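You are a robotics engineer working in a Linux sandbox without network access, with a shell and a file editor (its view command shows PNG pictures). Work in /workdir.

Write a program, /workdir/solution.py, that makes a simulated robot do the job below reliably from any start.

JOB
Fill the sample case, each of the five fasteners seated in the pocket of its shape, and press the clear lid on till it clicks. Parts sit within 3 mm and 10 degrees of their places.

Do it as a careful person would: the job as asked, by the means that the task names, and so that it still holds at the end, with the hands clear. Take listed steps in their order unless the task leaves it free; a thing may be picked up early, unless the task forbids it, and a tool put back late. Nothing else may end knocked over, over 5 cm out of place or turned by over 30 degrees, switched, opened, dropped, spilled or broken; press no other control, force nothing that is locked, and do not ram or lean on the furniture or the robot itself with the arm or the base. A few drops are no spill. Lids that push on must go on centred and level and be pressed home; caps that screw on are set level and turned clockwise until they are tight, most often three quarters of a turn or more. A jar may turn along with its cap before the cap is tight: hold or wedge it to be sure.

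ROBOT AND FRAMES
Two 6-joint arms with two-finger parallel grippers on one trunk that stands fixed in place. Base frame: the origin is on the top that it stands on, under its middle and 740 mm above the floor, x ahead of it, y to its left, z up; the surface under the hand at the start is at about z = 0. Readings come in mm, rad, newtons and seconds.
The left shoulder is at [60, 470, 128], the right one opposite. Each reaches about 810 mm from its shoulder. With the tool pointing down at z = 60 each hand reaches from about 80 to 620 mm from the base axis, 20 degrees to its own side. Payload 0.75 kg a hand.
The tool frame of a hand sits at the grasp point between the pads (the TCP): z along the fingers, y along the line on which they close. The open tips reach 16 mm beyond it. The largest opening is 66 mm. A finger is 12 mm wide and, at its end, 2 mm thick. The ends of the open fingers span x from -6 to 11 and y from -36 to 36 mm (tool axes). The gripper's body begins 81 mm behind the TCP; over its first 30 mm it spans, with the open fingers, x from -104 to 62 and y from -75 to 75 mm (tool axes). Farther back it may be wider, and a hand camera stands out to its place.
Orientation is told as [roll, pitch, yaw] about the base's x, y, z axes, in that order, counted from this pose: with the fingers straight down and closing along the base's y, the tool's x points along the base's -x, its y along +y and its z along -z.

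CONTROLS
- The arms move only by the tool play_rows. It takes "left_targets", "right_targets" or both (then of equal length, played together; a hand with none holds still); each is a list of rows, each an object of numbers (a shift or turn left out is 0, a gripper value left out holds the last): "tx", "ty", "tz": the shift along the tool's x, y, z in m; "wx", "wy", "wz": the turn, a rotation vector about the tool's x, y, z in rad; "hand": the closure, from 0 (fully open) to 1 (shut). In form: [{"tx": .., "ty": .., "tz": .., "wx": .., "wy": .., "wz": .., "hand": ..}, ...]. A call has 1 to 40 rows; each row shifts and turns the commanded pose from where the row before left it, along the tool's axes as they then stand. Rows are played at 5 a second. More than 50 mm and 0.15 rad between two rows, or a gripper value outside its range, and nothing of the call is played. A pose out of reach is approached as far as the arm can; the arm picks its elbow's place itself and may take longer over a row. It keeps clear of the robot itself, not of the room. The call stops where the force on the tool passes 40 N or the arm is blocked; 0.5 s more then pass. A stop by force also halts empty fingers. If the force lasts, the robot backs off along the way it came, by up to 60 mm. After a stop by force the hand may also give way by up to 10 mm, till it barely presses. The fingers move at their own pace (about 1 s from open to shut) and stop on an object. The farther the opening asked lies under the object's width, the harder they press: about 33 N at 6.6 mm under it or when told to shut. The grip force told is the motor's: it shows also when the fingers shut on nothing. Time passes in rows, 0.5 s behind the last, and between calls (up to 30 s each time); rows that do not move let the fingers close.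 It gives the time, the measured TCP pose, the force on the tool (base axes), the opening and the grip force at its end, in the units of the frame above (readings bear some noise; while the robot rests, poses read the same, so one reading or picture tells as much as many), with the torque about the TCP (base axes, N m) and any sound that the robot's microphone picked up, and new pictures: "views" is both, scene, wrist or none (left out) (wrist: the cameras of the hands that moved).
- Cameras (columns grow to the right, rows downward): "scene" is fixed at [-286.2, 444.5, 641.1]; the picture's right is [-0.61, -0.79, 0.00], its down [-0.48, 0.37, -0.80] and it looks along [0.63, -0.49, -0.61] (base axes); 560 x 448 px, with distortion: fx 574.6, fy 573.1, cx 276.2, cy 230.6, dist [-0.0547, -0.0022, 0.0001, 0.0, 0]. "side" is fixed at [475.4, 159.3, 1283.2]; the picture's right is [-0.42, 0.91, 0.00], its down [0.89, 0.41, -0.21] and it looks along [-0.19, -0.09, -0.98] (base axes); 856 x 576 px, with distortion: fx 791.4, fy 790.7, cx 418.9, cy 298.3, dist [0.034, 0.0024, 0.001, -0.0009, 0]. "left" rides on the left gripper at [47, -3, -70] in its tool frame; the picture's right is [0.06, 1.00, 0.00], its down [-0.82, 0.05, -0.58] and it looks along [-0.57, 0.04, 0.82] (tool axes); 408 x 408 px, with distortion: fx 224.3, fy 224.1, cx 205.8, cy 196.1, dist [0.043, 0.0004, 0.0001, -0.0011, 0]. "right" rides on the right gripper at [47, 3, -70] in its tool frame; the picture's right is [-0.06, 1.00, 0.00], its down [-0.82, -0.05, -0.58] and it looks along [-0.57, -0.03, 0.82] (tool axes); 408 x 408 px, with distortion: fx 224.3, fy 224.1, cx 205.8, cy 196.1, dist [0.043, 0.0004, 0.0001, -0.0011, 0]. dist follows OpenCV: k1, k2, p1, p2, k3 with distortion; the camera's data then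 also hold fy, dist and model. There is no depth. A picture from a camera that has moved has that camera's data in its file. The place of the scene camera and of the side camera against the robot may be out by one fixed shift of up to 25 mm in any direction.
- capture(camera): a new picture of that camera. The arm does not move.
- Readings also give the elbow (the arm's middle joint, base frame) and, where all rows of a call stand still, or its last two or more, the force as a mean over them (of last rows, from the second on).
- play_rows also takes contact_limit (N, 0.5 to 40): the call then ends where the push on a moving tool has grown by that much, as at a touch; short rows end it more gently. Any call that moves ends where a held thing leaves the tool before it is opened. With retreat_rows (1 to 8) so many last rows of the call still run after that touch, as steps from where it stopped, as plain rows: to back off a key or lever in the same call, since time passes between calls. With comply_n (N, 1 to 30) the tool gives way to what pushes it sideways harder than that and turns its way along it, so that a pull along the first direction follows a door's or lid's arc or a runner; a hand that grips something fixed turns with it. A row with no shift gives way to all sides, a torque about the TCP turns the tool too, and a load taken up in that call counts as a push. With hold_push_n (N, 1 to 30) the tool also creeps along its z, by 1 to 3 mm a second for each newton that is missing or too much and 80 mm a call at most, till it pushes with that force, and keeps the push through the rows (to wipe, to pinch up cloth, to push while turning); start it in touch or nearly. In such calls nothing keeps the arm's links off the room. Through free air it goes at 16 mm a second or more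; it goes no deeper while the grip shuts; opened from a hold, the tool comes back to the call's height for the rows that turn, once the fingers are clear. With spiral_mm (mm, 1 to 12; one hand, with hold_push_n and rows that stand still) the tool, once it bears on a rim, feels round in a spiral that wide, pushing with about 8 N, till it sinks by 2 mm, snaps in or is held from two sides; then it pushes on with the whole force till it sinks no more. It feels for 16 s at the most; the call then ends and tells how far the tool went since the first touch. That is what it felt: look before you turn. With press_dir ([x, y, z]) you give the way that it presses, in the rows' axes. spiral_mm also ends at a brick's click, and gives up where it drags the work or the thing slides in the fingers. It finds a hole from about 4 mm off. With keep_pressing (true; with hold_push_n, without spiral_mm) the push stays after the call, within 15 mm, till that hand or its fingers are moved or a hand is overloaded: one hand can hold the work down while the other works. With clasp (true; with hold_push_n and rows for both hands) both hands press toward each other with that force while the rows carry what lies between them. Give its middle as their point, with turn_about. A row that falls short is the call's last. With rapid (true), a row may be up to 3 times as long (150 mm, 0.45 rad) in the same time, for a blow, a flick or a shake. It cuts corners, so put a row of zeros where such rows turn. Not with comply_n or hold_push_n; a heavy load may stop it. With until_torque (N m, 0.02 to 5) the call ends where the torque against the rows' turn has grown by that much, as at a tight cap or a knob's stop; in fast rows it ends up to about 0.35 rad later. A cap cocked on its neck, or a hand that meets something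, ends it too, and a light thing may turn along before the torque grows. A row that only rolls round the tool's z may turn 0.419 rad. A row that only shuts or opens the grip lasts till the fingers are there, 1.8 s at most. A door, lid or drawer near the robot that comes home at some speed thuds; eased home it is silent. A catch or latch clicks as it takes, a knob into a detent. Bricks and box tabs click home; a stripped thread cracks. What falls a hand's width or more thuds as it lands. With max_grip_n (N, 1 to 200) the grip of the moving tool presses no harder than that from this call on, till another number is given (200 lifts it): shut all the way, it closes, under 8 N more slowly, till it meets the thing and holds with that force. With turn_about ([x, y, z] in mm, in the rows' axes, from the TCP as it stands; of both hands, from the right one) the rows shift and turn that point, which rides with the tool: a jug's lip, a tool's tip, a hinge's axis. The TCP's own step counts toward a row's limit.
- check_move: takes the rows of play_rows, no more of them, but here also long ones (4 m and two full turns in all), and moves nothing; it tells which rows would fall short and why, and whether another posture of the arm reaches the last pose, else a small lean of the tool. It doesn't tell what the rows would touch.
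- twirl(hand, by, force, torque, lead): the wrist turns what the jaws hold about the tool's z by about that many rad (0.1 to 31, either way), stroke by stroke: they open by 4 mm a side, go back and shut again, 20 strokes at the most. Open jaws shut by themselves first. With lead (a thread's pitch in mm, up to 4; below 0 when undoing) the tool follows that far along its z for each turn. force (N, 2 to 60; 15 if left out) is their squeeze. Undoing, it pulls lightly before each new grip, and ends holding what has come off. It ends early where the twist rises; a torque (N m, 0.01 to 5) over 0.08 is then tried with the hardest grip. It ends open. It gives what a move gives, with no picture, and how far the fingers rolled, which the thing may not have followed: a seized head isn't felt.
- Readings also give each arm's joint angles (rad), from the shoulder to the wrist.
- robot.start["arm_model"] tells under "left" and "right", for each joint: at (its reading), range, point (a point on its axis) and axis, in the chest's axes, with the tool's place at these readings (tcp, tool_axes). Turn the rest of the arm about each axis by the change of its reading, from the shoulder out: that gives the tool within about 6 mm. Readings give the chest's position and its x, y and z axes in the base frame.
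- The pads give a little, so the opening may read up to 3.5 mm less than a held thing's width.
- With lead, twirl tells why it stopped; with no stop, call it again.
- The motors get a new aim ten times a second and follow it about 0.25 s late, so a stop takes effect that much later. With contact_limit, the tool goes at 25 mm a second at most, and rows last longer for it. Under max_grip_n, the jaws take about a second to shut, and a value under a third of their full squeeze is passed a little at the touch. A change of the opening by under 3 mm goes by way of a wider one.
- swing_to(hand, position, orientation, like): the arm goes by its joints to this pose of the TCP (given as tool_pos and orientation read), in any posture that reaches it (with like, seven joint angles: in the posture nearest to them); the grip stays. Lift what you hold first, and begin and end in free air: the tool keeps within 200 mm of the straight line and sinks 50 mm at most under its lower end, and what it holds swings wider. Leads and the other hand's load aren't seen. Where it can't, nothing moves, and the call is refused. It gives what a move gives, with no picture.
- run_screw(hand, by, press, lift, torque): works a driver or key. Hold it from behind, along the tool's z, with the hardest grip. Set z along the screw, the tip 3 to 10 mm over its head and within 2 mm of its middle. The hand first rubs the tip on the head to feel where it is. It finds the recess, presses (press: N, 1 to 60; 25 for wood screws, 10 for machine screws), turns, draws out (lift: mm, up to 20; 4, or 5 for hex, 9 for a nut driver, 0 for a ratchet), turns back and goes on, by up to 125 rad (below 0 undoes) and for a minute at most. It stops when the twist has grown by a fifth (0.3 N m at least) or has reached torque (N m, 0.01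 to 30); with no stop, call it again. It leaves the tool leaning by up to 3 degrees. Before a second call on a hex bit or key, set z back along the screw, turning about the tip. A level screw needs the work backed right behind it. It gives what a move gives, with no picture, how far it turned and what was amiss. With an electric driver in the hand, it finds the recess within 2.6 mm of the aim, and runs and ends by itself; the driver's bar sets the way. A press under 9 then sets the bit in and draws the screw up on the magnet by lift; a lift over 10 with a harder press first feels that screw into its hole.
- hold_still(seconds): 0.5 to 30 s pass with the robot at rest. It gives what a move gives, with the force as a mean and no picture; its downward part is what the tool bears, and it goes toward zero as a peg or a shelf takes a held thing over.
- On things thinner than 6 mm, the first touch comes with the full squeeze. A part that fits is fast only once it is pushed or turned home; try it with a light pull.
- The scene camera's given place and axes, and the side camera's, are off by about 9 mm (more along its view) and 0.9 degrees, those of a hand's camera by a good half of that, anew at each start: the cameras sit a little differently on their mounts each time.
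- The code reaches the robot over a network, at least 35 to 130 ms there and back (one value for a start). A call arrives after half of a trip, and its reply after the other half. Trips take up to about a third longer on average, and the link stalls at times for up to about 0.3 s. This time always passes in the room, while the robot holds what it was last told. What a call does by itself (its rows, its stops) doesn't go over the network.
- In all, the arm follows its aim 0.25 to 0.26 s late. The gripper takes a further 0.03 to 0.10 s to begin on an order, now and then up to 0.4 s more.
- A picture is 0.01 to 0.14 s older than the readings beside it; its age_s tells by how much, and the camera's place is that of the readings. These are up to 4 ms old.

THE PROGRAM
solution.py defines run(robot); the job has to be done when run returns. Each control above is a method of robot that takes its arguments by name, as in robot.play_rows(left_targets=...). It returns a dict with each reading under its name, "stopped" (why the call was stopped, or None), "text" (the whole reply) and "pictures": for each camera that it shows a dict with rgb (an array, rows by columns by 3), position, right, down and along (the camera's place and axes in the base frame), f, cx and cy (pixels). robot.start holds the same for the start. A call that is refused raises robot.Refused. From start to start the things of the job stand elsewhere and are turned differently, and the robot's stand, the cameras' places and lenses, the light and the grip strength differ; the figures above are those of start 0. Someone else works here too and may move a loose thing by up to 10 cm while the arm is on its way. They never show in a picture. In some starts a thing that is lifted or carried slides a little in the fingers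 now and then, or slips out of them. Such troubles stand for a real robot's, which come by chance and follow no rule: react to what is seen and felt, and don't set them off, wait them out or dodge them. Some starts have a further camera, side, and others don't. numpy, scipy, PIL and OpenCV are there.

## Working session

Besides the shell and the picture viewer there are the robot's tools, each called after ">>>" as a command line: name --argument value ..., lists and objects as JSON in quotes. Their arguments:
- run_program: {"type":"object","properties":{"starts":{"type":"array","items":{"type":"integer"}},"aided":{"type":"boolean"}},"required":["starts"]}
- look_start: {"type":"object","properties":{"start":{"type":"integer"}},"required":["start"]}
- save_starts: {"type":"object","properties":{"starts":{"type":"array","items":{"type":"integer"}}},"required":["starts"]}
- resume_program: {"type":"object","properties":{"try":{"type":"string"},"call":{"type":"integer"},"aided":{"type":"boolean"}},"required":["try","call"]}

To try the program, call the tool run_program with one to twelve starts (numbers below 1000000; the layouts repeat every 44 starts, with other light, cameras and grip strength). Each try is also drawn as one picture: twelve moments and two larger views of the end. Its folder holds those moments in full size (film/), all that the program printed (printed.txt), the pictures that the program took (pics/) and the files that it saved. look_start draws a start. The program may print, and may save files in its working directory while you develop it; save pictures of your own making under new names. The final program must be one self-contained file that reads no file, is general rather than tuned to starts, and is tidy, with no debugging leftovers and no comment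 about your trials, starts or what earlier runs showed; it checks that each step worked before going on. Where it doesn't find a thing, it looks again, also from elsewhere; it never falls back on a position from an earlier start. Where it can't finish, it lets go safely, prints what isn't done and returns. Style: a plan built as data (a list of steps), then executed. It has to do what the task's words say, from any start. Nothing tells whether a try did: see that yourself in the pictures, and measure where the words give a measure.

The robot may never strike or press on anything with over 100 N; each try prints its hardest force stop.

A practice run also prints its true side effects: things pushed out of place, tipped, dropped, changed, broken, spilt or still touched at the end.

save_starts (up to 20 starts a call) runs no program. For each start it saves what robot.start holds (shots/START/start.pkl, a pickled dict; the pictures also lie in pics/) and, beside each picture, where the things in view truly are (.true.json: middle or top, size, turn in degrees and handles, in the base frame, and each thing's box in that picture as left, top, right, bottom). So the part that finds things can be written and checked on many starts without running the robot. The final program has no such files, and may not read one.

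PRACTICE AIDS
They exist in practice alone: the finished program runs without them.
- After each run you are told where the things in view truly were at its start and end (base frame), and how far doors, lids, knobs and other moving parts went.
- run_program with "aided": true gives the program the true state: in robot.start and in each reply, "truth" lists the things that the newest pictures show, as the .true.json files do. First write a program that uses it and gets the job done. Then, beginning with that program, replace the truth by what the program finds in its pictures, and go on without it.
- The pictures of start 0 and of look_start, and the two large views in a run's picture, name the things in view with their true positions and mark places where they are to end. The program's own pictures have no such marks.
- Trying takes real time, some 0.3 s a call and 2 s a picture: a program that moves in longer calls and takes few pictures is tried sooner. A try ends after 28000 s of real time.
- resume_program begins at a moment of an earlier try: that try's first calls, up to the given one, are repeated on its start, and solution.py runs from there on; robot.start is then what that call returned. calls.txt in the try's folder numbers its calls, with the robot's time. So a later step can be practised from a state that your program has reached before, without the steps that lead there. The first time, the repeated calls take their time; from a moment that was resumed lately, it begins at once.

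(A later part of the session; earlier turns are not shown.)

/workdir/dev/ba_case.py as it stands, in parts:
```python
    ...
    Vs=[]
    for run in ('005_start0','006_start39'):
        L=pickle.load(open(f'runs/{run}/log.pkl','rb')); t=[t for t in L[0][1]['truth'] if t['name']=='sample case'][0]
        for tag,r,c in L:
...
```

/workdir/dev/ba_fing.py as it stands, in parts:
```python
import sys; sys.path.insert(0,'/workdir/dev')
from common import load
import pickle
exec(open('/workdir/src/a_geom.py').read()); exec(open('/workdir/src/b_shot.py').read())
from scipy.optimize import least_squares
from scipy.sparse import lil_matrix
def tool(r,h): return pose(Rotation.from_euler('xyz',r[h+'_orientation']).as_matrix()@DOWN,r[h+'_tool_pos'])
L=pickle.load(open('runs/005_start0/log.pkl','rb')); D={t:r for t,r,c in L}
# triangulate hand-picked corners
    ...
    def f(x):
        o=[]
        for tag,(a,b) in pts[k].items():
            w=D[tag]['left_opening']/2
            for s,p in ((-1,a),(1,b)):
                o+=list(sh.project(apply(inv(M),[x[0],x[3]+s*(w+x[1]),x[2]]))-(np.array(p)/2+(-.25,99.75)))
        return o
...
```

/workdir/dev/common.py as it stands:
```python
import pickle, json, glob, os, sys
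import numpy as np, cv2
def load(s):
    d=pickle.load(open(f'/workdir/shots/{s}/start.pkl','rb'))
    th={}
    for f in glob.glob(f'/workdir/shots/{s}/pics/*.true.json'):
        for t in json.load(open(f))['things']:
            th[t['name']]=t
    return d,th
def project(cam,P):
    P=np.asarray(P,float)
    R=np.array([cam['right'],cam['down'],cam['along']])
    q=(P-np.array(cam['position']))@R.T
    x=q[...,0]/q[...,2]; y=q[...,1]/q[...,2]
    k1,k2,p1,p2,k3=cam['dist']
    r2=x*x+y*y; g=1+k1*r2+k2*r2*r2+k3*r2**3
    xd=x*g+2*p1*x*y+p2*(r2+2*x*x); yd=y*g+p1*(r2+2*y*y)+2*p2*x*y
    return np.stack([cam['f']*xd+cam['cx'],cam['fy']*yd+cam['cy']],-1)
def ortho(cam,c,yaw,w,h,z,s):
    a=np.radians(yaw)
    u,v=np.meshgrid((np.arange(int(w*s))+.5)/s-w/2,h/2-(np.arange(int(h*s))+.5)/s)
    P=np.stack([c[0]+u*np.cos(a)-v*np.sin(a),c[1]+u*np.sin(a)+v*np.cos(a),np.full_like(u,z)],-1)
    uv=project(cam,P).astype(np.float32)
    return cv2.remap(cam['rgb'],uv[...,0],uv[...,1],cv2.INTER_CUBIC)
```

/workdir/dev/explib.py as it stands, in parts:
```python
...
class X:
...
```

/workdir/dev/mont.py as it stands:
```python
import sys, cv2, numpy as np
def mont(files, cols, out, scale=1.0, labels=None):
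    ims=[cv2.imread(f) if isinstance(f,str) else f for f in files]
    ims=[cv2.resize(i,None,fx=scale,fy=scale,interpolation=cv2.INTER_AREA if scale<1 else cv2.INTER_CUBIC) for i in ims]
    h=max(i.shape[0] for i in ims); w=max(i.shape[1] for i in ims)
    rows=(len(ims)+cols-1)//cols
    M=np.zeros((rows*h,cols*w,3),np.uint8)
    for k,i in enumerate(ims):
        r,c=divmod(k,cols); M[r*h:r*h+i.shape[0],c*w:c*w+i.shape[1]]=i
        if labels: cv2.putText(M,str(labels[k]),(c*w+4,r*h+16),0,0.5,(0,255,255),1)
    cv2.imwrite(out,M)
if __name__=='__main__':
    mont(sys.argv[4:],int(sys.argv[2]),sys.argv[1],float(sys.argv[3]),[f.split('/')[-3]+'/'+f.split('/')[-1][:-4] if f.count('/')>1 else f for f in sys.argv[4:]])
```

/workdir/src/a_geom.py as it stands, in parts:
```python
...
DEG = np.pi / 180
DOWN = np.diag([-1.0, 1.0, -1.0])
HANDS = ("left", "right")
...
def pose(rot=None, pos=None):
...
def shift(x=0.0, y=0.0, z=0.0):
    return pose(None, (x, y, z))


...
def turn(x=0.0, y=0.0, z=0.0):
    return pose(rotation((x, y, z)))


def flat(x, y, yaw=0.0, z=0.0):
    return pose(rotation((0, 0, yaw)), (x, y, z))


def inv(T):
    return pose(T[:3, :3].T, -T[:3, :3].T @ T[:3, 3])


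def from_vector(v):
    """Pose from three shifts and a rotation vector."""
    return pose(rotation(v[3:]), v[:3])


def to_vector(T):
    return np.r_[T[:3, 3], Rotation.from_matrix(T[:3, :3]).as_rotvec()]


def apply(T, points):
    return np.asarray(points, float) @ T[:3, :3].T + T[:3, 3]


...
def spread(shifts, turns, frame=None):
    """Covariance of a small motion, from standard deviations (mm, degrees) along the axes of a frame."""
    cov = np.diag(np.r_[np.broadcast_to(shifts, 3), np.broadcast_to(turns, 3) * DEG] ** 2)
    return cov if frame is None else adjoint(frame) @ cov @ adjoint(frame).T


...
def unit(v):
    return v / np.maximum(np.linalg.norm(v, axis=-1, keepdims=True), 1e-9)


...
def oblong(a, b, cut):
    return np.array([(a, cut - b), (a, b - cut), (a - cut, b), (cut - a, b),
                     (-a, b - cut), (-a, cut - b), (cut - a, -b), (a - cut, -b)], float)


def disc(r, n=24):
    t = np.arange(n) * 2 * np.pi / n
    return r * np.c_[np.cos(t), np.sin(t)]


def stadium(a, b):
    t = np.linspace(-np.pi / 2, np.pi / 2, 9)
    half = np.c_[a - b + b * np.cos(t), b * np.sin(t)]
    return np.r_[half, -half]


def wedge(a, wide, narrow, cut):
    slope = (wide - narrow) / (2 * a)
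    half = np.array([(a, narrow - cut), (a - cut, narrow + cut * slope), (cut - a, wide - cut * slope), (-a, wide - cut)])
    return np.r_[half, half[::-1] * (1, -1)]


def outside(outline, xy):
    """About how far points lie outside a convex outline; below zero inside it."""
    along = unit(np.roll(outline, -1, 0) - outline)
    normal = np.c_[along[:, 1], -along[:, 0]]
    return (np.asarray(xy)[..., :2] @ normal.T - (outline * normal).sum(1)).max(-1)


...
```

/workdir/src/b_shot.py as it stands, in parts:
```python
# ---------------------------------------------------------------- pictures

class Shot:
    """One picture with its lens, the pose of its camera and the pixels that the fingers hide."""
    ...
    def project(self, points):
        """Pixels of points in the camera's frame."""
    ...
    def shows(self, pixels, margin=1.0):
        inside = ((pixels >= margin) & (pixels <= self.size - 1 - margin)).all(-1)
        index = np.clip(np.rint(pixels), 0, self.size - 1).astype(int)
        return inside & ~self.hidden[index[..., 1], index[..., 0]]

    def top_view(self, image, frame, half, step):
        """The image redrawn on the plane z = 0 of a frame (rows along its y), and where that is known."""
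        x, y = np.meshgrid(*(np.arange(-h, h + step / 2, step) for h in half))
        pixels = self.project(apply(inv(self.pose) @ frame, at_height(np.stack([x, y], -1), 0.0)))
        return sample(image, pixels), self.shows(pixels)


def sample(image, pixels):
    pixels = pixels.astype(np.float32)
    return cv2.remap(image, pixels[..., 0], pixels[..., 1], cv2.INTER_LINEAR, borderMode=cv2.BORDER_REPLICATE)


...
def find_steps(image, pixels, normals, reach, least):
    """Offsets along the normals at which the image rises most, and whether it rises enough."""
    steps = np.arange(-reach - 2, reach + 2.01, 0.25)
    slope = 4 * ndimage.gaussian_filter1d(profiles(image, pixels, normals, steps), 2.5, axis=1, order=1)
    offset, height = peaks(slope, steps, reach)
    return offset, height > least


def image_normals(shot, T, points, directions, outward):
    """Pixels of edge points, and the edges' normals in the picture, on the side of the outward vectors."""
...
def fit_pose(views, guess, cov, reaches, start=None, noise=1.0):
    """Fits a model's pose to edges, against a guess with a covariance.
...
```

```bash
cd /workdir; cat > dev/ba_fing2.py <<'E'
import sys; sys.path.insert(0,'/workdir/dev')
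from common import load
import pickle
exec(open('/workdir/src/a_geom.py').read()); exec(open('/workdir/src/b_shot.py').read())
from scipy.optimize import least_squares
from scipy.sparse import lil_matrix
def tool(r,h): return pose(Rotation.from_euler('xyz',r[h+'_orientation']).as_matrix()@DOWN,r[h+'_tool_pos'])
P0=dict(xa=5,xb=-5,y0=0.1,fx=-.325,fy=.079,ox=5,oy=2,odx=.35,ody=.33,bias=0.)
def edges(p,op):
    Ps,Ds,Os=[],[],[]
    for s in(-1,1):
        w=op/2
        for a,d,ts,o in (((p['xb'],w+p['y0'],16),(1,0,0),np.linspace(1.5,8.5,8),(0,-1,0)),
                         ((p['xb'],w+p['y0'],16),(p['fx'],p['fy'],-1),np.linspace(2,60,30),(-.3,-1,0)),
                         ((p['ox'],w+p['oy'],16),(p['odx'],p['ody'],-1),np.linspace(1,38,24),(1,0,0.4))):
            m=np.array([1,s,1]); a=np.array(a)*m; d=np.array(d)*m
            Ps.append(a+ts[:,None]*d); Ds.append(np.tile(unit(d),(len(ts),1))); Os.append(np.tile(np.array(o)*m,(len(ts),1)))
    return map(np.concatenate,(Ps,Ds,Os))
def match_for(p,op):
    P,D,O=edges(p,op)
    def match(sh,T,reach):
        u,n=image_normals(sh,T,P,D,O); off,ok=find_steps(sh.grey,u,n,reach,4)
        ok&=sh.shows(u,reach+2); return P,n,u+off[:,None]*n,ok
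    return match
def coarse(sh,T,p,op):
    P,D,O=edges(p,op); k=P[:,2]>-10; P,D,O=P[k],D[k],O[k]
    u,n=image_normals(sh,T,P,D,O); g=np.log(cv2.GaussianBlur(sh.grey,(0,0),1.5)+10)
    G=np.stack(np.meshgrid(*[np.arange(-15,15.1,1.25)]*3),-1).reshape(-1,3)
    U=sh.project(apply(T,P[None]+G[:,None]))
    sc=np.minimum(sample(g,U+2.5*n)-sample(g,U-2.5*n),.5).mean(1)
    return T@shift(*G[sc.argmax()])
Vs=[]
def add(r,h,key,T0=None):
    sh=Shot(r['pictures'][h]); G=inv(sh.pose)@tool(r,h); op=r[h+'_opening']
    T=coarse(sh,G,P0,op) if T0 is None else T0
    f=fit_pose([(sh,np.eye(4),match_for(P0,op))],G,spread(6,1,inv(G)),(8,6,4,3),T)
    Vs.append(dict(sh=sh,G=G,T=f.T,op=op,key=key,share=f.share)); return f.T
for s in range(44):
    d,_=load(s)
    for h in HANDS:
        T=add(d,h,(s,h))
        if s==0 and h=='left': T00=T
L=pickle.load(open('runs/005_start0/log.pkl','rb')); D={t:r for t,r,c in L}
for k in ('hand0','hand0.25','hand0.5','hand0.7','hand0.85'): add(D[k],'left',(0,'left'),T00)
print(np.sort([v['share'] for v in Vs]).round(2)[::6])
keys=sorted({v['key'] for v in Vs}); X={}
for v in Vs: X.setdefault(v['key'],[v['G'],to_vector(v['T']@inv(v['G']))])
p=dict(P0); pk=list(p)
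for it,reach in enumerate((4,3,2,2)):
    for v in Vs:
        G,x=X[v['key']]; v['m']=match_for(p,v['op'])(v['sh'],from_vector(x)@G,reach)
    def f(x):
        q=dict(zip(pk,x)); o=[]; x6=x[len(pk):].reshape(-1,6); cache={}
        for v in Vs:
            i=keys.index(v['key']); T=from_vector(x6[i])@X[v['key']][0]; op=round(v['op'],1)
            if op not in cache: cache[op]=list(edges(q,op))[0]
            _,n,u,ok=v['m']; o.append((((v['sh'].project(apply(T,cache[op]))-u)*n).sum(1)+q['bias'])[ok]*(4 if v['key']==(0,'left') else 1))
        return np.r_[np.concatenate(o),(x6/np.r_[[4]*3,[.006]*3]*.25).ravel()]
    x0=np.r_[[p[k] for k in pk],np.concatenate([X[k][1] for k in keys])]
    S=lil_matrix((len(f(x0)),len(x0)),dtype=int); r=0
    for v in Vs:
        n=v['m'][3].sum(); i=len(pk)+6*keys.index(v['key']); S[r:r+n,:len(pk)]=1; S[r:r+n,i:i+6]=1; r+=n
    for i in range(6*len(keys)): S[r+i,len(pk)+i]=1
    from scipy.optimize._numdiff import approx_derivative
    x=x0
    for _ in range(3):
        J=approx_derivative(f,x,sparsity=S,method='2-point').tocsr(); e=f(x); w=1/(1+(e/(reach*.15))**2); w[r:]=1
        H=(J.T@J.multiply(w[:,None])).toarray(); x=x-np.linalg.solve(H+1e-6*np.eye(len(x)),J.T@(w*e))
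    p=dict(zip(pk,x))
    for i,k in enumerate(keys): X[k][1]=x[len(pk)+6*i:][:6]
    print(np.median(np.abs(f(x)[:r])).round(3),{k:round(float(v),3) for k,v in p.items()})
A=np.array([X[k][1] for k in keys]); A[:,3:]/=DEG
print(A.mean(0).round(2),A.std(0).round(2),np.abs(A).max(0).round(2)); print(A[0].round(2))
for h in HANDS:
    B=np.array([(inv(from_vector(X[k][1])@X[k][0]))[:3,3] for k in keys if k[1]==h]); print(h,B.mean(0).round(1),B.std(0).round(1))
E
time python3 dev/ba_fing2.py
```

```text
[0.42 0.5  0.52 0.53 0.54 0.55 0.55 0.56 0.56 0.57 0.58 0.6  0.62 0.63
 0.65 0.69]
0.128 {'xa': 5.0, 'xb': -1.506, 'y0': -1.035, 'fx': -0.361, 'fy': 0.108, 'ox': 8.963, 'oy': 2.145, 'odx': 0.335, 'ody': 0.204, 'bias': -2.465}
0.095 {'xa': 5.0, 'xb': -1.368, 'y0': -0.749, 'fx': -0.364, 'fy': 0.107, 'ox': 8.657, 'oy': 3.703, 'odx': 0.342, 'ody': 0.086, 'bias': -1.717}
0.075 {'xa': 5.0, 'xb': -1.278, 'y0': -0.534, 'fx': -0.365, 'fy': 0.105, 'ox': 8.513, 'oy': 3.604, 'odx': 0.345, 'ody': 0.071, 'bias': -1.162}
0.081 {'xa': 5.0, 'xb': -1.336, 'y0': -0.696, 'fx': -0.365, 'fy': 0.107, 'ox': 8.632, 'oy': 3.72, 'odx': 0.331, 'ody': 0.094, 'bias': -1.575}
[ 0.04 -0.26  0.4   0.05 -0.11 -0.03] [3.35 2.97 6.1  0.33 0.39 0.34] [ 7.15  8.33 16.46  0.93  1.75  0.95]
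[ 0.41 -1.41 -7.83 -0.34 -0.29 -0.38]
left [ 47.8  -3.1 -70.5] [4.6 2.8 4.9]
right [ 46.8   3.  -70. ] [3.9 3.7 5.2]
real	0m25.780s
user	0m22.124s
sys	0m3.338s
```

```bash
cd /workdir; sed -i "s/+q\['bias'\])/+0*q['bias'])/; s/^P0=.*/P0=dict(xa=5,xb=-1.3,y0=0.0,fx=-.365,fy=.1,ox=8.6,oy=2.5,odx=.335,ody=.2,bias=0.)/; s/np.linspace(1.5,8.5,8)/np.linspace(1.5,8.,8)/" dev/ba_fing2.py; cat >> dev/ba_fing2.py <<'E'
from mont import mont
ims=[]
for v in [Vs[-5],Vs[-3],Vs[-1],Vs[5]]:
    G,x=X[v['key']]; T=from_vector(x)@G; P=list(edges(p,v['op']))[0]; u=v['sh'].project(apply(T,P))
    im=cv2.resize((255*(v['sh'].rgb[...,::-1]/255)**.6).astype(np.uint8),None,fx=4,fy=4,interpolation=cv2.INTER_CUBIC)
    for q in u: cv2.circle(im,tuple(np.rint(q*4+1.5).astype(int)),1,(0,0,255),-1)
    ims.append(im[480:900,300:1300])
mont(ims,2,'view/c.png',.9)
E
python3 dev/ba_fing2.py
```

```text
[0.48 0.53 0.54 0.55 0.56 0.57 0.57 0.58 0.59 0.6  0.6  0.61 0.63 0.65
 0.68 0.7 ]
0.12 {'xa': 5.0, 'xb': -1.095, 'y0': -0.086, 'fx': -0.366, 'fy': 0.102, 'ox': 8.145, 'oy': 4.185, 'odx': 0.292, 'ody': 0.174, 'bias': 0.0}
0.066 {'xa': 5.0, 'xb': -1.077, 'y0': -0.089, 'fx': -0.366, 'fy': 0.102, 'ox': 8.527, 'oy': 2.726, 'odx': 0.229, 'ody': 0.35, 'bias': 0.0}
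0.064 {'xa': 5.0, 'xb': -1.074, 'y0': -0.093, 'fx': -0.366, 'fy': 0.103, 'ox': 8.685, 'oy': 2.287, 'odx': 0.205, 'ody': 0.42, 'bias': 0.0}
0.063 {'xa': 5.0, 'xb': -1.074, 'y0': -0.095, 'fx': -0.367, 'fy': 0.103, 'ox': 8.71, 'oy': 2.212, 'odx': 0.202, 'ody': 0.429, 'bias': 0.0}
[-0.07 -0.14  0.25  0.02 -0.06 -0.07] [3.35 2.97 5.91 0.33 0.42 0.32] [ 7.47  8.16 14.97  0.93  1.53  0.8 ]
[ 0.47 -1.23 -7.77 -0.29 -0.32 -0.36]
left [ 47.8  -3.1 -70.3] [4.5 2.8 4.8]
right [ 46.8   3.2 -69.8] [3.8 3.7 4.9]
```

View /workdir/view/c.png

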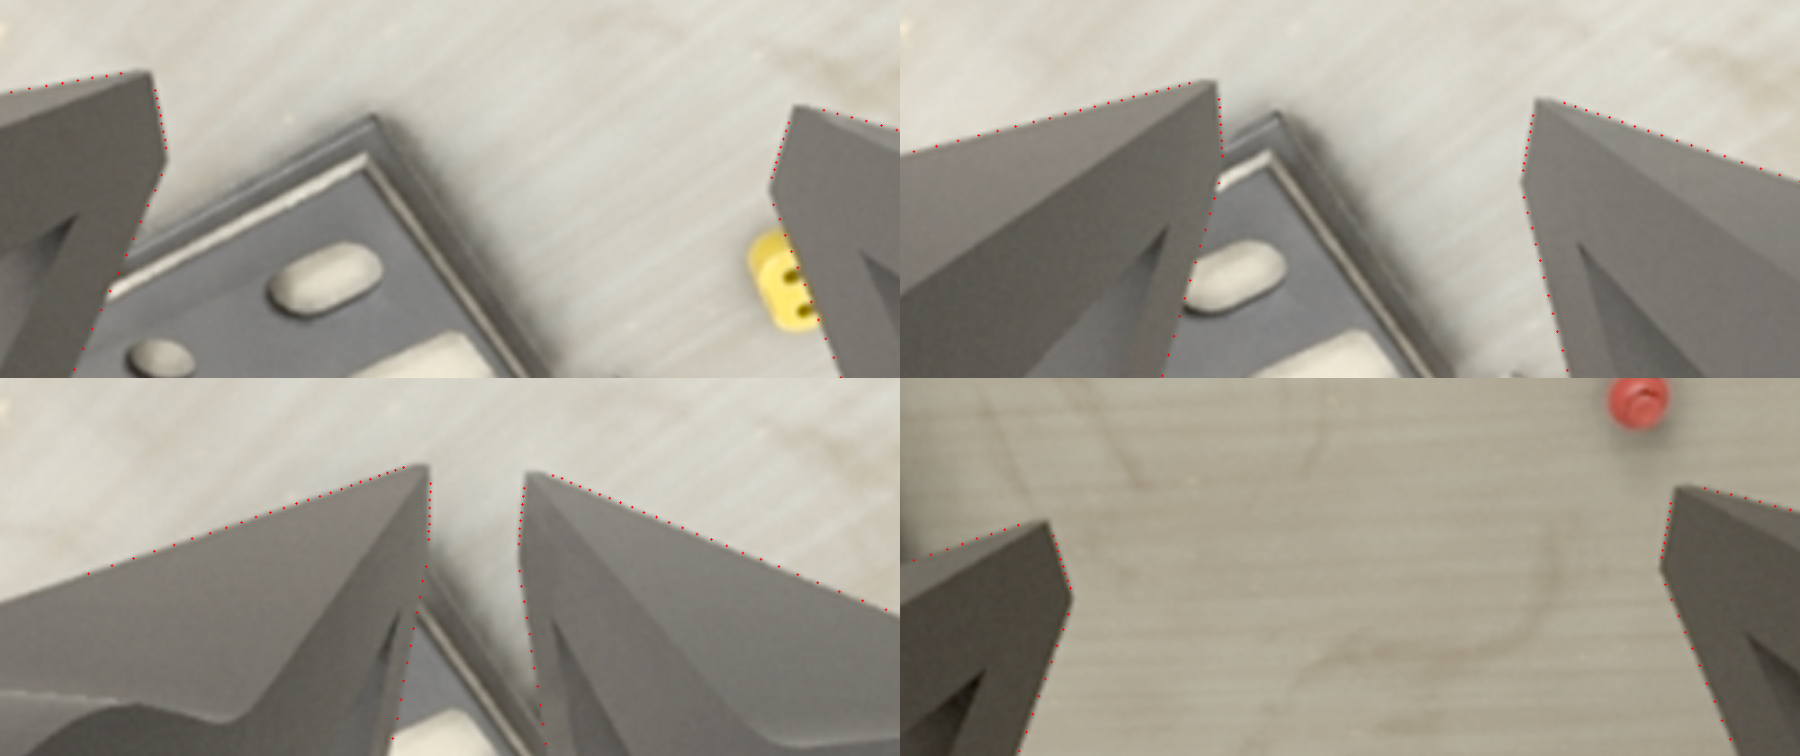

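```bash
cd /workdir; cat > src/c_fingers.py <<'E'
# ---------------------------------------------------------------- the fingers as their camera sees them

TIP_Z = 16.0
PAD_X = 3.8
# The outline of a finger: where each edge starts (y from the pad), its way, its outer side and its length.
FINGER_EDGES = (((-1.1, -0.1, TIP_Z), (1.0, 0.0, 0.0), (0.0, -1.0, 0.0), 9.5),
                ((-1.1, -0.1, TIP_Z), (-0.367, 0.103, -1.0), (-0.3, -1.0, 0.0), 48.0),
                ((8.7, 2.2, TIP_Z), (0.202, 0.429, -1.0), (1.0, 0.0, 0.4), 34.0))


def finger_edges(opening):
    points, directions, outward = [], [], []
    for side in (-1, 1):
        mirror = np.array([1, side, 1])
        for start, way, out, length in FINGER_EDGES:
            steps = np.arange(1.5, length - 1, 1.2)[:, None]
            points.append((np.add(start, (0, opening / 2, 0)) + steps * way) * mirror)
            directions.append(np.tile(unit(mirror * way), (len(steps), 1)))
            outward.append(np.tile(mirror * out, (len(steps), 1)))
    return [np.concatenate(v) for v in (points, directions, outward)]


def finger_mask(shot, tool, opening, margin=3):
    """The pixels that the fingers hide; tool is the tool's pose in the camera's frame."""
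    mask = np.zeros(shot.grey.shape, np.uint8)
    _, (inner, inner_way, _, _), (outer, outer_way, _, _) = FINGER_EDGES
    steps = np.linspace(0, 62, 12)[:, None]
    border = np.r_[(outer + steps * outer_way)[::-1], [(8.8, -0.1, TIP_Z)], inner + steps * inner_way]
    for side in (-1, 1):
        pixels = shot.project(apply(tool, (border + (0, opening / 2, 0)) * (1, side, 1)))
        far = shot.centre[0] + side * 2000
        pixels = np.r_[pixels, [(pixels[-1, 0], 2000), (far, 2000), (far, pixels[0, 1])]]
        cv2.fillPoly(mask, [np.rint(pixels).astype(np.int32)], 1)
    return cv2.dilate(mask, cv2.getStructuringElement(cv2.MORPH_ELLIPSE, (2 * margin + 1,) * 2)) > 0


def calibrate_mount(looks, given):
    """The tool's pose in the camera's frame, from pictures of the fingers: (shot, opening) pairs."""
    shifts = np.stack(np.meshgrid(*[np.arange(-20, 20.1, 1.5)] * 3), -1).reshape(-1, 3)
    score, views = 0, []
    for shot, opening in looks:
        points, directions, outward = finger_edges(opening)
        near = np.flatnonzero(points[:, 2] > -10)[::2]
        _, normals = image_normals(shot, given, points[near], directions[near], outward[near])
        pixels = shot.project(apply(given, points[near] + shifts[:, None]))
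        light = np.log(cv2.GaussianBlur(shot.grey, (0, 0), 1.5) + 10)
        score = score + np.minimum(sample(light, pixels + 2.5 * normals) - sample(light, pixels - 2.5 * normals), 0.5).mean(1)

        def match(shot, T, reach, edges=(points, directions, outward)):
            pixels, normals = image_normals(shot, T, *edges)
            seen = shot.shows(pixels, reach + 2)
            offset, ok = find_steps(shot.grey, pixels[seen], normals[seen], reach, 4.0)
            return edges[0][seen], normals[seen], pixels[seen] + offset[:, None] * normals[seen], ok

        views.append((shot, np.eye(4), match))
    cov = spread((3.5, 3.5, 6.5), 0.4, inv(given))
    return fit_pose(views, given, cov, (8, 6, 4, 3, 2), given @ shift(*shifts[score.argmax()]), noise=0.6)


E
cat > dev/lib.py <<'E'
import sys, glob, pickle, os
sys.path.insert(0,'/workdir/dev')
from common import load
from mont import mont
for _f in sorted(glob.glob('/workdir/src/[a-y]_*.py')): exec(compile(open(_f).read(),_f,'exec'))
np.set_printoptions(precision=2,suppress=True,linewidth=170)
def tool_of(r,h): return pose(Rotation.from_euler('xyz',r[h+'_orientation']).as_matrix()@DOWN,r[h+'_tool_pos'])
def true_pose(t): return flat(t['centre'][0],t['centre'][1],t['yaw']*DEG)
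def draw(sh,pts,scale=3,gamma=.7,cols=((0,0,255),(0,255,0),(255,255,0),(255,0,255))):
    im=cv2.resize((255*(sh.rgb[...,::-1]/255)**gamma).astype(np.uint8),None,fx=scale,fy=scale,interpolation=cv2.INTER_CUBIC)
    for u,c in zip(pts,cols):
        for q in u: cv2.circle(im,tuple(int(v) for v in np.rint(np.clip(q,-50,2000)*scale+(scale-1)/2)),1,c,-1)
    return im
def mount_of(start,h):
    sh=Shot(start['pictures'][h]); G=inv(sh.pose)@tool_of(start,h)
    return calibrate_mount([(sh,start[h+'_opening'])],G).T
def wshot(r,h,M):
    sh=Shot(r['pictures'][h]); sh.pose=tool_of(r,h)@inv(M); sh.hidden=finger_mask(sh,M,r[h+'_opening']); return sh
E
cat > dev/ba_case2.py <<'E'
from lib import *
from scipy.optimize import least_squares
P0=dict(bx=-62.8,by=26.,ba=26.2,bb=17,bc=3.6, cx=62.8,cy=26,ca=10.3,cb=10.3,cc=2, tx=-62.8,ty=-26.5,ta=19,tb=10.7, rx=0,ry=-26.5,rr=10.5, wx=62.8,wy=-26.5,wa=18,wb0=15.6,wb1=7.2,wc=2, floor=15.2, ia=93.8,ib=52, base=8,ba2=100,bb2=59,band=11,banda=93.8,bandb=52,bottom=0.5,bias=0.0,bias2=0.0)
def polys(p):
    return [oblong(p['ba'],p['bb'],p['bc'])+(p['bx'],p['by']),oblong(p['ca'],p['cb'],p['cc'])+(p['cx'],p['cy']),stadium(p['ta'],p['tb'])+(p['tx'],p['ty']),disc(p['rr'])+(p['rx'],p['ry']),wedge(p['wa'],p['wb0'],p['wb1'],p['wc'])+(p['wx'],p['wy']),oblong(p['ia'],p['ib'],2),oblong(100,59,2),oblong(p['banda'],p['bandb'],2),oblong(p['banda'],p['bandb'],2),oblong(p['ba2'],p['bb2'],2)]
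def samples(p):
    out=[]
    for k,(g,g0) in enumerate(zip(polys(p),polys(P0))):
        for i in range(len(g)):
            a,b=g[i],g[(i+1)%len(g)]; L0=np.linalg.norm(g0[(i+1)%len(g)]-g0[i])
            if k>=5 and L0<5: continue
            n=max(1,int(L0/(2.5 if k<5 else 5))); t=(b-a)/np.linalg.norm(b-a)
            out.append(np.c_[np.full(n,k),a+(b-a)*((np.arange(n)+.5)/n)[:,None],np.tile(t,(n,1))])
    return np.concatenate(out)
def levels(p): return np.array([21,p['floor'],p['base'],p['bottom'],p['band']])
def classify(p,S,eye):
    k=S[:,0].astype(int); xy=S[:,1:3]; n=np.c_[S[:,4],-S[:,3]]
    slope=((eye[:2]-xy)*n).sum(1)/(eye[2]-15); facing=slope>0
    lev=np.select([k<5,k==5,k==6,k==7,k==8],[np.where(facing,0,1),0,3,1,4],2)
    z=levels(p)[lev]; G=polys(p); ok=np.ones(len(S),bool)
    def at(zz): return eye[:2]+(xy-eye[:2])*((zz-eye[2])/(z-eye[2]))[:,None]
    for i in range(5):
        m=k==i
        ok[m]&=np.where(lev[m]==0,outside(G[i],at(p['floor'])[m])<-.3,outside(G[i],at(21)[m])<-.3)
    m=k==5; ok[m]&=~facing[m]&(outside(G[6],at(p['base'])[m])>1.)
    m=k==6; ok[m]&=facing[m]
    m=k==9; ok[m]&=~facing[m]&(outside(G[5],at(21)[m])>1.)
    m=(k==7)|(k==8); ok[m]&=slope[m]>.45
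    out=np.c_[n,0*k]*np.where(k<5,-1,1)[:,None]; out[k==7]=(0,0,-1); out[k==8]=(0,0,1)
    return lev,ok,out
def pts(p,S,lev): return np.c_[S[:,1:3],levels(p)[lev]]
def matcher(p,keep=None):
    S=samples(p)
    def match(sh,T,reach):
        lev,ok,out=classify(p,S,inv(T)[:3,3]); P=pts(p,S,lev)
        u,n=image_normals(sh,T,P,np.c_[S[:,3:5],0*lev],out); ok&=sh.shows(u+reach*n,2)&sh.shows(u-reach*n,2)
        off,f=find_steps(sh.grey,u,n,reach,5)
        if keep is not None: keep.update(lev=lev,ok=ok&f,n=n,m=u+off[:,None]*n)
        return P[ok],n[ok],(u+off[:,None]*n)[ok],f[ok]
    return match
def coarse(sh,guess,p,yaws=np.arange(-8,9,2)):
    st=2.; x,y=np.meshgrid(np.arange(-110,111,st),np.arange(-70,71,st)); xy=np.stack([x,y],-1); G=polys(p)
    tp=np.where(outside(G[5],xy)<0,-1.,0); tp[outside(G[6],xy)>2]=1; tp[(np.abs(x)<27)&(np.abs(y-26)<16)]=0
    for g in G[:5]: tp[outside(g,xy)<0]=3
    g=np.tanh((np.log(sh.rgb.max(2)+1)-np.log(.68*np.median(sh.rgb.max(2)[~sh.hidden&(sh.grey>80)])))/.15).astype(np.float32); best=(-1e9,)
    for a in yaws:
        F=guess@turn(z=a*DEG); im,ok=sh.top_view(g,F@shift(z=20),(140,100),st)
        sc=cv2.matchTemplate(im*ok,tp.astype(np.float32),cv2.TM_CCORR); j,i=np.unravel_index(sc.argmax(),sc.shape)
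        if sc.max()>best[0]: best=(sc.max(),F@shift(i*st-30,j*st-30))
    return best[1]
def track(sh,guess,p=P0):
    W=coarse(sh,guess,p); G=inv(sh.pose)@W
    return fit_pose([(sh,np.eye(4),matcher(p))],G,spread((4,4,8),3),(8,6,4,3,2))
if __name__=='__main__':
    Vs=[]
    for run in ('005_start0','006_start39'):
        L=pickle.load(open(f'runs/{run}/log.pkl','rb')); t=[t for t in L[0][1]['truth'] if t['name']=='sample case'][0]; M=mount_of(L[0][1],'left')
        for tag,r,c in L:
            if tag.startswith('case_') or tag.startswith('sample case'):
                sh=wshot(r,'left',M); f=track(sh,true_pose(t))
                Vs.append(dict(sh=sh,T=f.T,tag=tag,W=true_pose(t),M=M,share=f.share))
    p=dict(P0); keys=list(p)
    def res(V,q,S,x):
        ok=V['ok']; return ((V['sh'].project(apply(V['T']@from_vector(x),pts(q,S,V['lev'])[ok]))-V['m'][ok])*V['n'][ok]).sum(1)+np.where(S[ok,0]<5,q['bias'],q['bias2'])
    for it in range(4):
        for V in Vs: matcher(p,V)(V['sh'],V['T'],3 if it<2 else 2)
        x=np.r_[[p[k] for k in keys],np.zeros(6*len(Vs))]; nk=len(keys)
        for _ in range(3):
            def f(x):
                q=dict(zip(keys,x)); S=samples(q); return [res(V,q,S,x[nk+6*i:][:6]) for i,V in enumerate(Vs)]
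            e=f(x); idx=np.cumsum([0]+[len(v) for v in e]); e=np.concatenate(e); J=np.zeros((len(e),len(x)))
            for j in range(nk): d=x.copy(); d[j]+=1e-4; J[:,j]=(np.concatenate(f(d))-e)/1e-4
            for j in range(6):
                d=x.copy(); d[nk+j::6]+=1e-5; c=(np.concatenate(f(d))-e)/1e-5
                for i in range(len(Vs)): J[idx[i]:idx[i+1],nk+6*i+j]=c[idx[i]:idx[i+1]]
            w=1/(1+(e/.3)**2); H=J.T@(J*w[:,None]); pr=np.zeros(len(x)); pr[keys.index('bottom')]=1e4; 
            x=x-np.linalg.solve(H+np.diag(pr+1e-3),J.T@(w*e)+pr*(x-.3))
        p=dict(zip(keys,x))
        for i,V in enumerate(Vs): V['T']=V['T']@from_vector(x[nk+6*i:][:6])
        print(np.median(np.abs(e)))
    print({k:round(float(v),2) for k,v in p.items()})
    S=samples(p)
    for k in range(10):
        e=np.concatenate([res(V,p,S,np.zeros(6))[S[V['ok'],0]==k] for V in Vs]); print(k,len(e),np.percentile(e,[10,50,90]))
    for V in Vs:
        true_tool=V['W']@inv(V['T'])@V['M']; read=V['sh'].pose@V['M']
        print(V['tag'].ljust(20),V['ok'].sum(),round(V['share'],2),true_tool[:3,3]-read[:3,3],to_vector(true_tool@inv(read))[3:]/DEG)
E
time python3 dev/ba_case2.py
```

```text
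0.13222240891267217
0.13107695435584912
0.12836408697519358
0.1269723458016428
{'bx': -63.19, 'by': 26.36, 'ba': 26.21, 'bb': 17.0, 'bc': 3.59, 'cx': 63.36, 'cy': 26.3, 'ca': 10.4, 'cb': 10.3, 'cc': 2.11, 'tx': -63.18, 'ty': -26.82, 'ta': 18.97, 'tb': 10.88, 'rx': 0.13, 'ry': -26.69, 'rr': 10.53, 'wx': 63.28, 'wy': -26.74, 'wa': 17.97, 'wb0': 15.78, 'wb1': 7.15, 'wc': 2.3, 'floor': 16.23, 'ia': 94.63, 'ib': 52.63, 'base': 11.39, 'ba2': 100.3, 'bb2': 58.71, 'band': 9.25, 'banda': 103.7, 'bandb': 52.72, 'bottom': 0.3, 'bias': 0.09, 'bias2': 0.03}
0 831 [-0.23  0.    0.2 ]
1 468 [-0.3  -0.    0.23]
2 334 [-0.34 -0.    0.28]
3 387 [-0.35  0.01  0.24]
4 699 [-0.42  0.01  0.21]
5 417 [-0.22  0.    0.22]
6 196 [-0.73 -0.    0.49]
7 61 [-0.33  0.02  0.28]
8 64 [-0.09  0.01  0.07]
9 831 [-0.51  0.    0.61]
case_a               193 0.91 [-3.29 -4.72  5.2 ] [-0.35 -3.44 -2.81]
case_b               196 0.88 [-2.69 -6.5   4.23] [ 0.34 -3.43 -3.  ]
case_c               190 0.81 [-2.51 -3.68  1.83] [-0.16 -3.31 -2.48]
case_d               193 0.88 [-1.56 -4.79  4.59] [ 0.15 -2.76 -3.38]
case_e               222 0.91 [-1.16 -4.14  5.17] [ 0.43 -3.22 -3.26]
case_f               203 0.9 [-2.31 -0.35  1.49] [ 1.26 -2.99 -3.42]
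case_g               187 0.88 [-1.54 -4.8   4.72] [ 0.1  -2.79 -3.45]
sample case|-130     179 0.91 [-2.64 -5.7   5.27] [-2.21 -1.03  4.49]
sample case|-90      150 0.89 [-2.92 -4.77  4.72] [-2.47 -1.09  4.65]
sample case|-45      201 0.91 [-3.86 -4.91  4.84] [-2.59 -1.13  4.71]
sample case|0        201 0.92 [-4.7  -5.57  5.19] [-2.76 -0.94  4.61]
sample case|45       203 0.93 [-4.87 -6.53  5.11] [-2.55 -0.8   4.7 ]
sample case|90       228 0.9 [-5.41 -6.06  6.17] [-3.09 -1.15  4.63]
sample case|130      239 0.92 [-4.56 -6.34  5.16] [-2.64 -1.37  4.7 ]
sample case|top90    162 0.93 [-1.86 -3.74  4.93] [-1.38 -1.78  5.27]
sample case|top45    155 0.88 [-2.85 -5.13  3.48] [-1.29 -1.92  4.92]
sample case|top0     191 0.91 [-4.61 -6.11  2.49] [-1.97 -2.13  4.6 ]
sample case|top-45   133 0.88 [-6.72 -6.5   1.84] [-2.89 -2.16  4.25]
sample case|top-90   128 0.89 [-7.71 -7.86  2.94] [-2.83 -1.2   4.15]
sample case|low-45   215 0.94 [0.64 2.35 5.44] [-1.25 -0.35  5.49]
sample case|low0     253 0.5 [-6.51 -7.17  4.98] [-3.95 -0.52  4.31]
sample case|low45    266 0.84 [-12.26  -5.9    2.87] [-4.58  1.07  3.41]
real	0m8.687s
user	0m9.606s
sys	0m0.345s
```

```bash
cd /workdir; cat > dev/t6.py <<'E'
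from lib import *
L=pickle.load(open('runs/006_start39/log.pkl','rb')); D={t:r for t,r,c in L}
def crop(k,x0,y0,w,h,s,g=.6):
    im=D[k]['pictures']['left']['rgb'][y0:y0+h,x0:x0+w,::-1]
    return cv2.resize((255*(im/255.)**g).astype(np.uint8),None,fx=s,fy=s,interpolation=cv2.INTER_CUBIC)
ims=[crop('sample case|low45',40,30,120,80,7.5),crop('sample case|low45',280,95,120,80,7.5),crop('case lid|low45',0,0,408,270,2.2,1.3),crop('case lid|top0',0,0,408,270,2.2,1.3)]
mont(ims,2,'view/c.png')
E
python3 dev/t6.py
```

```text
(no output)
```

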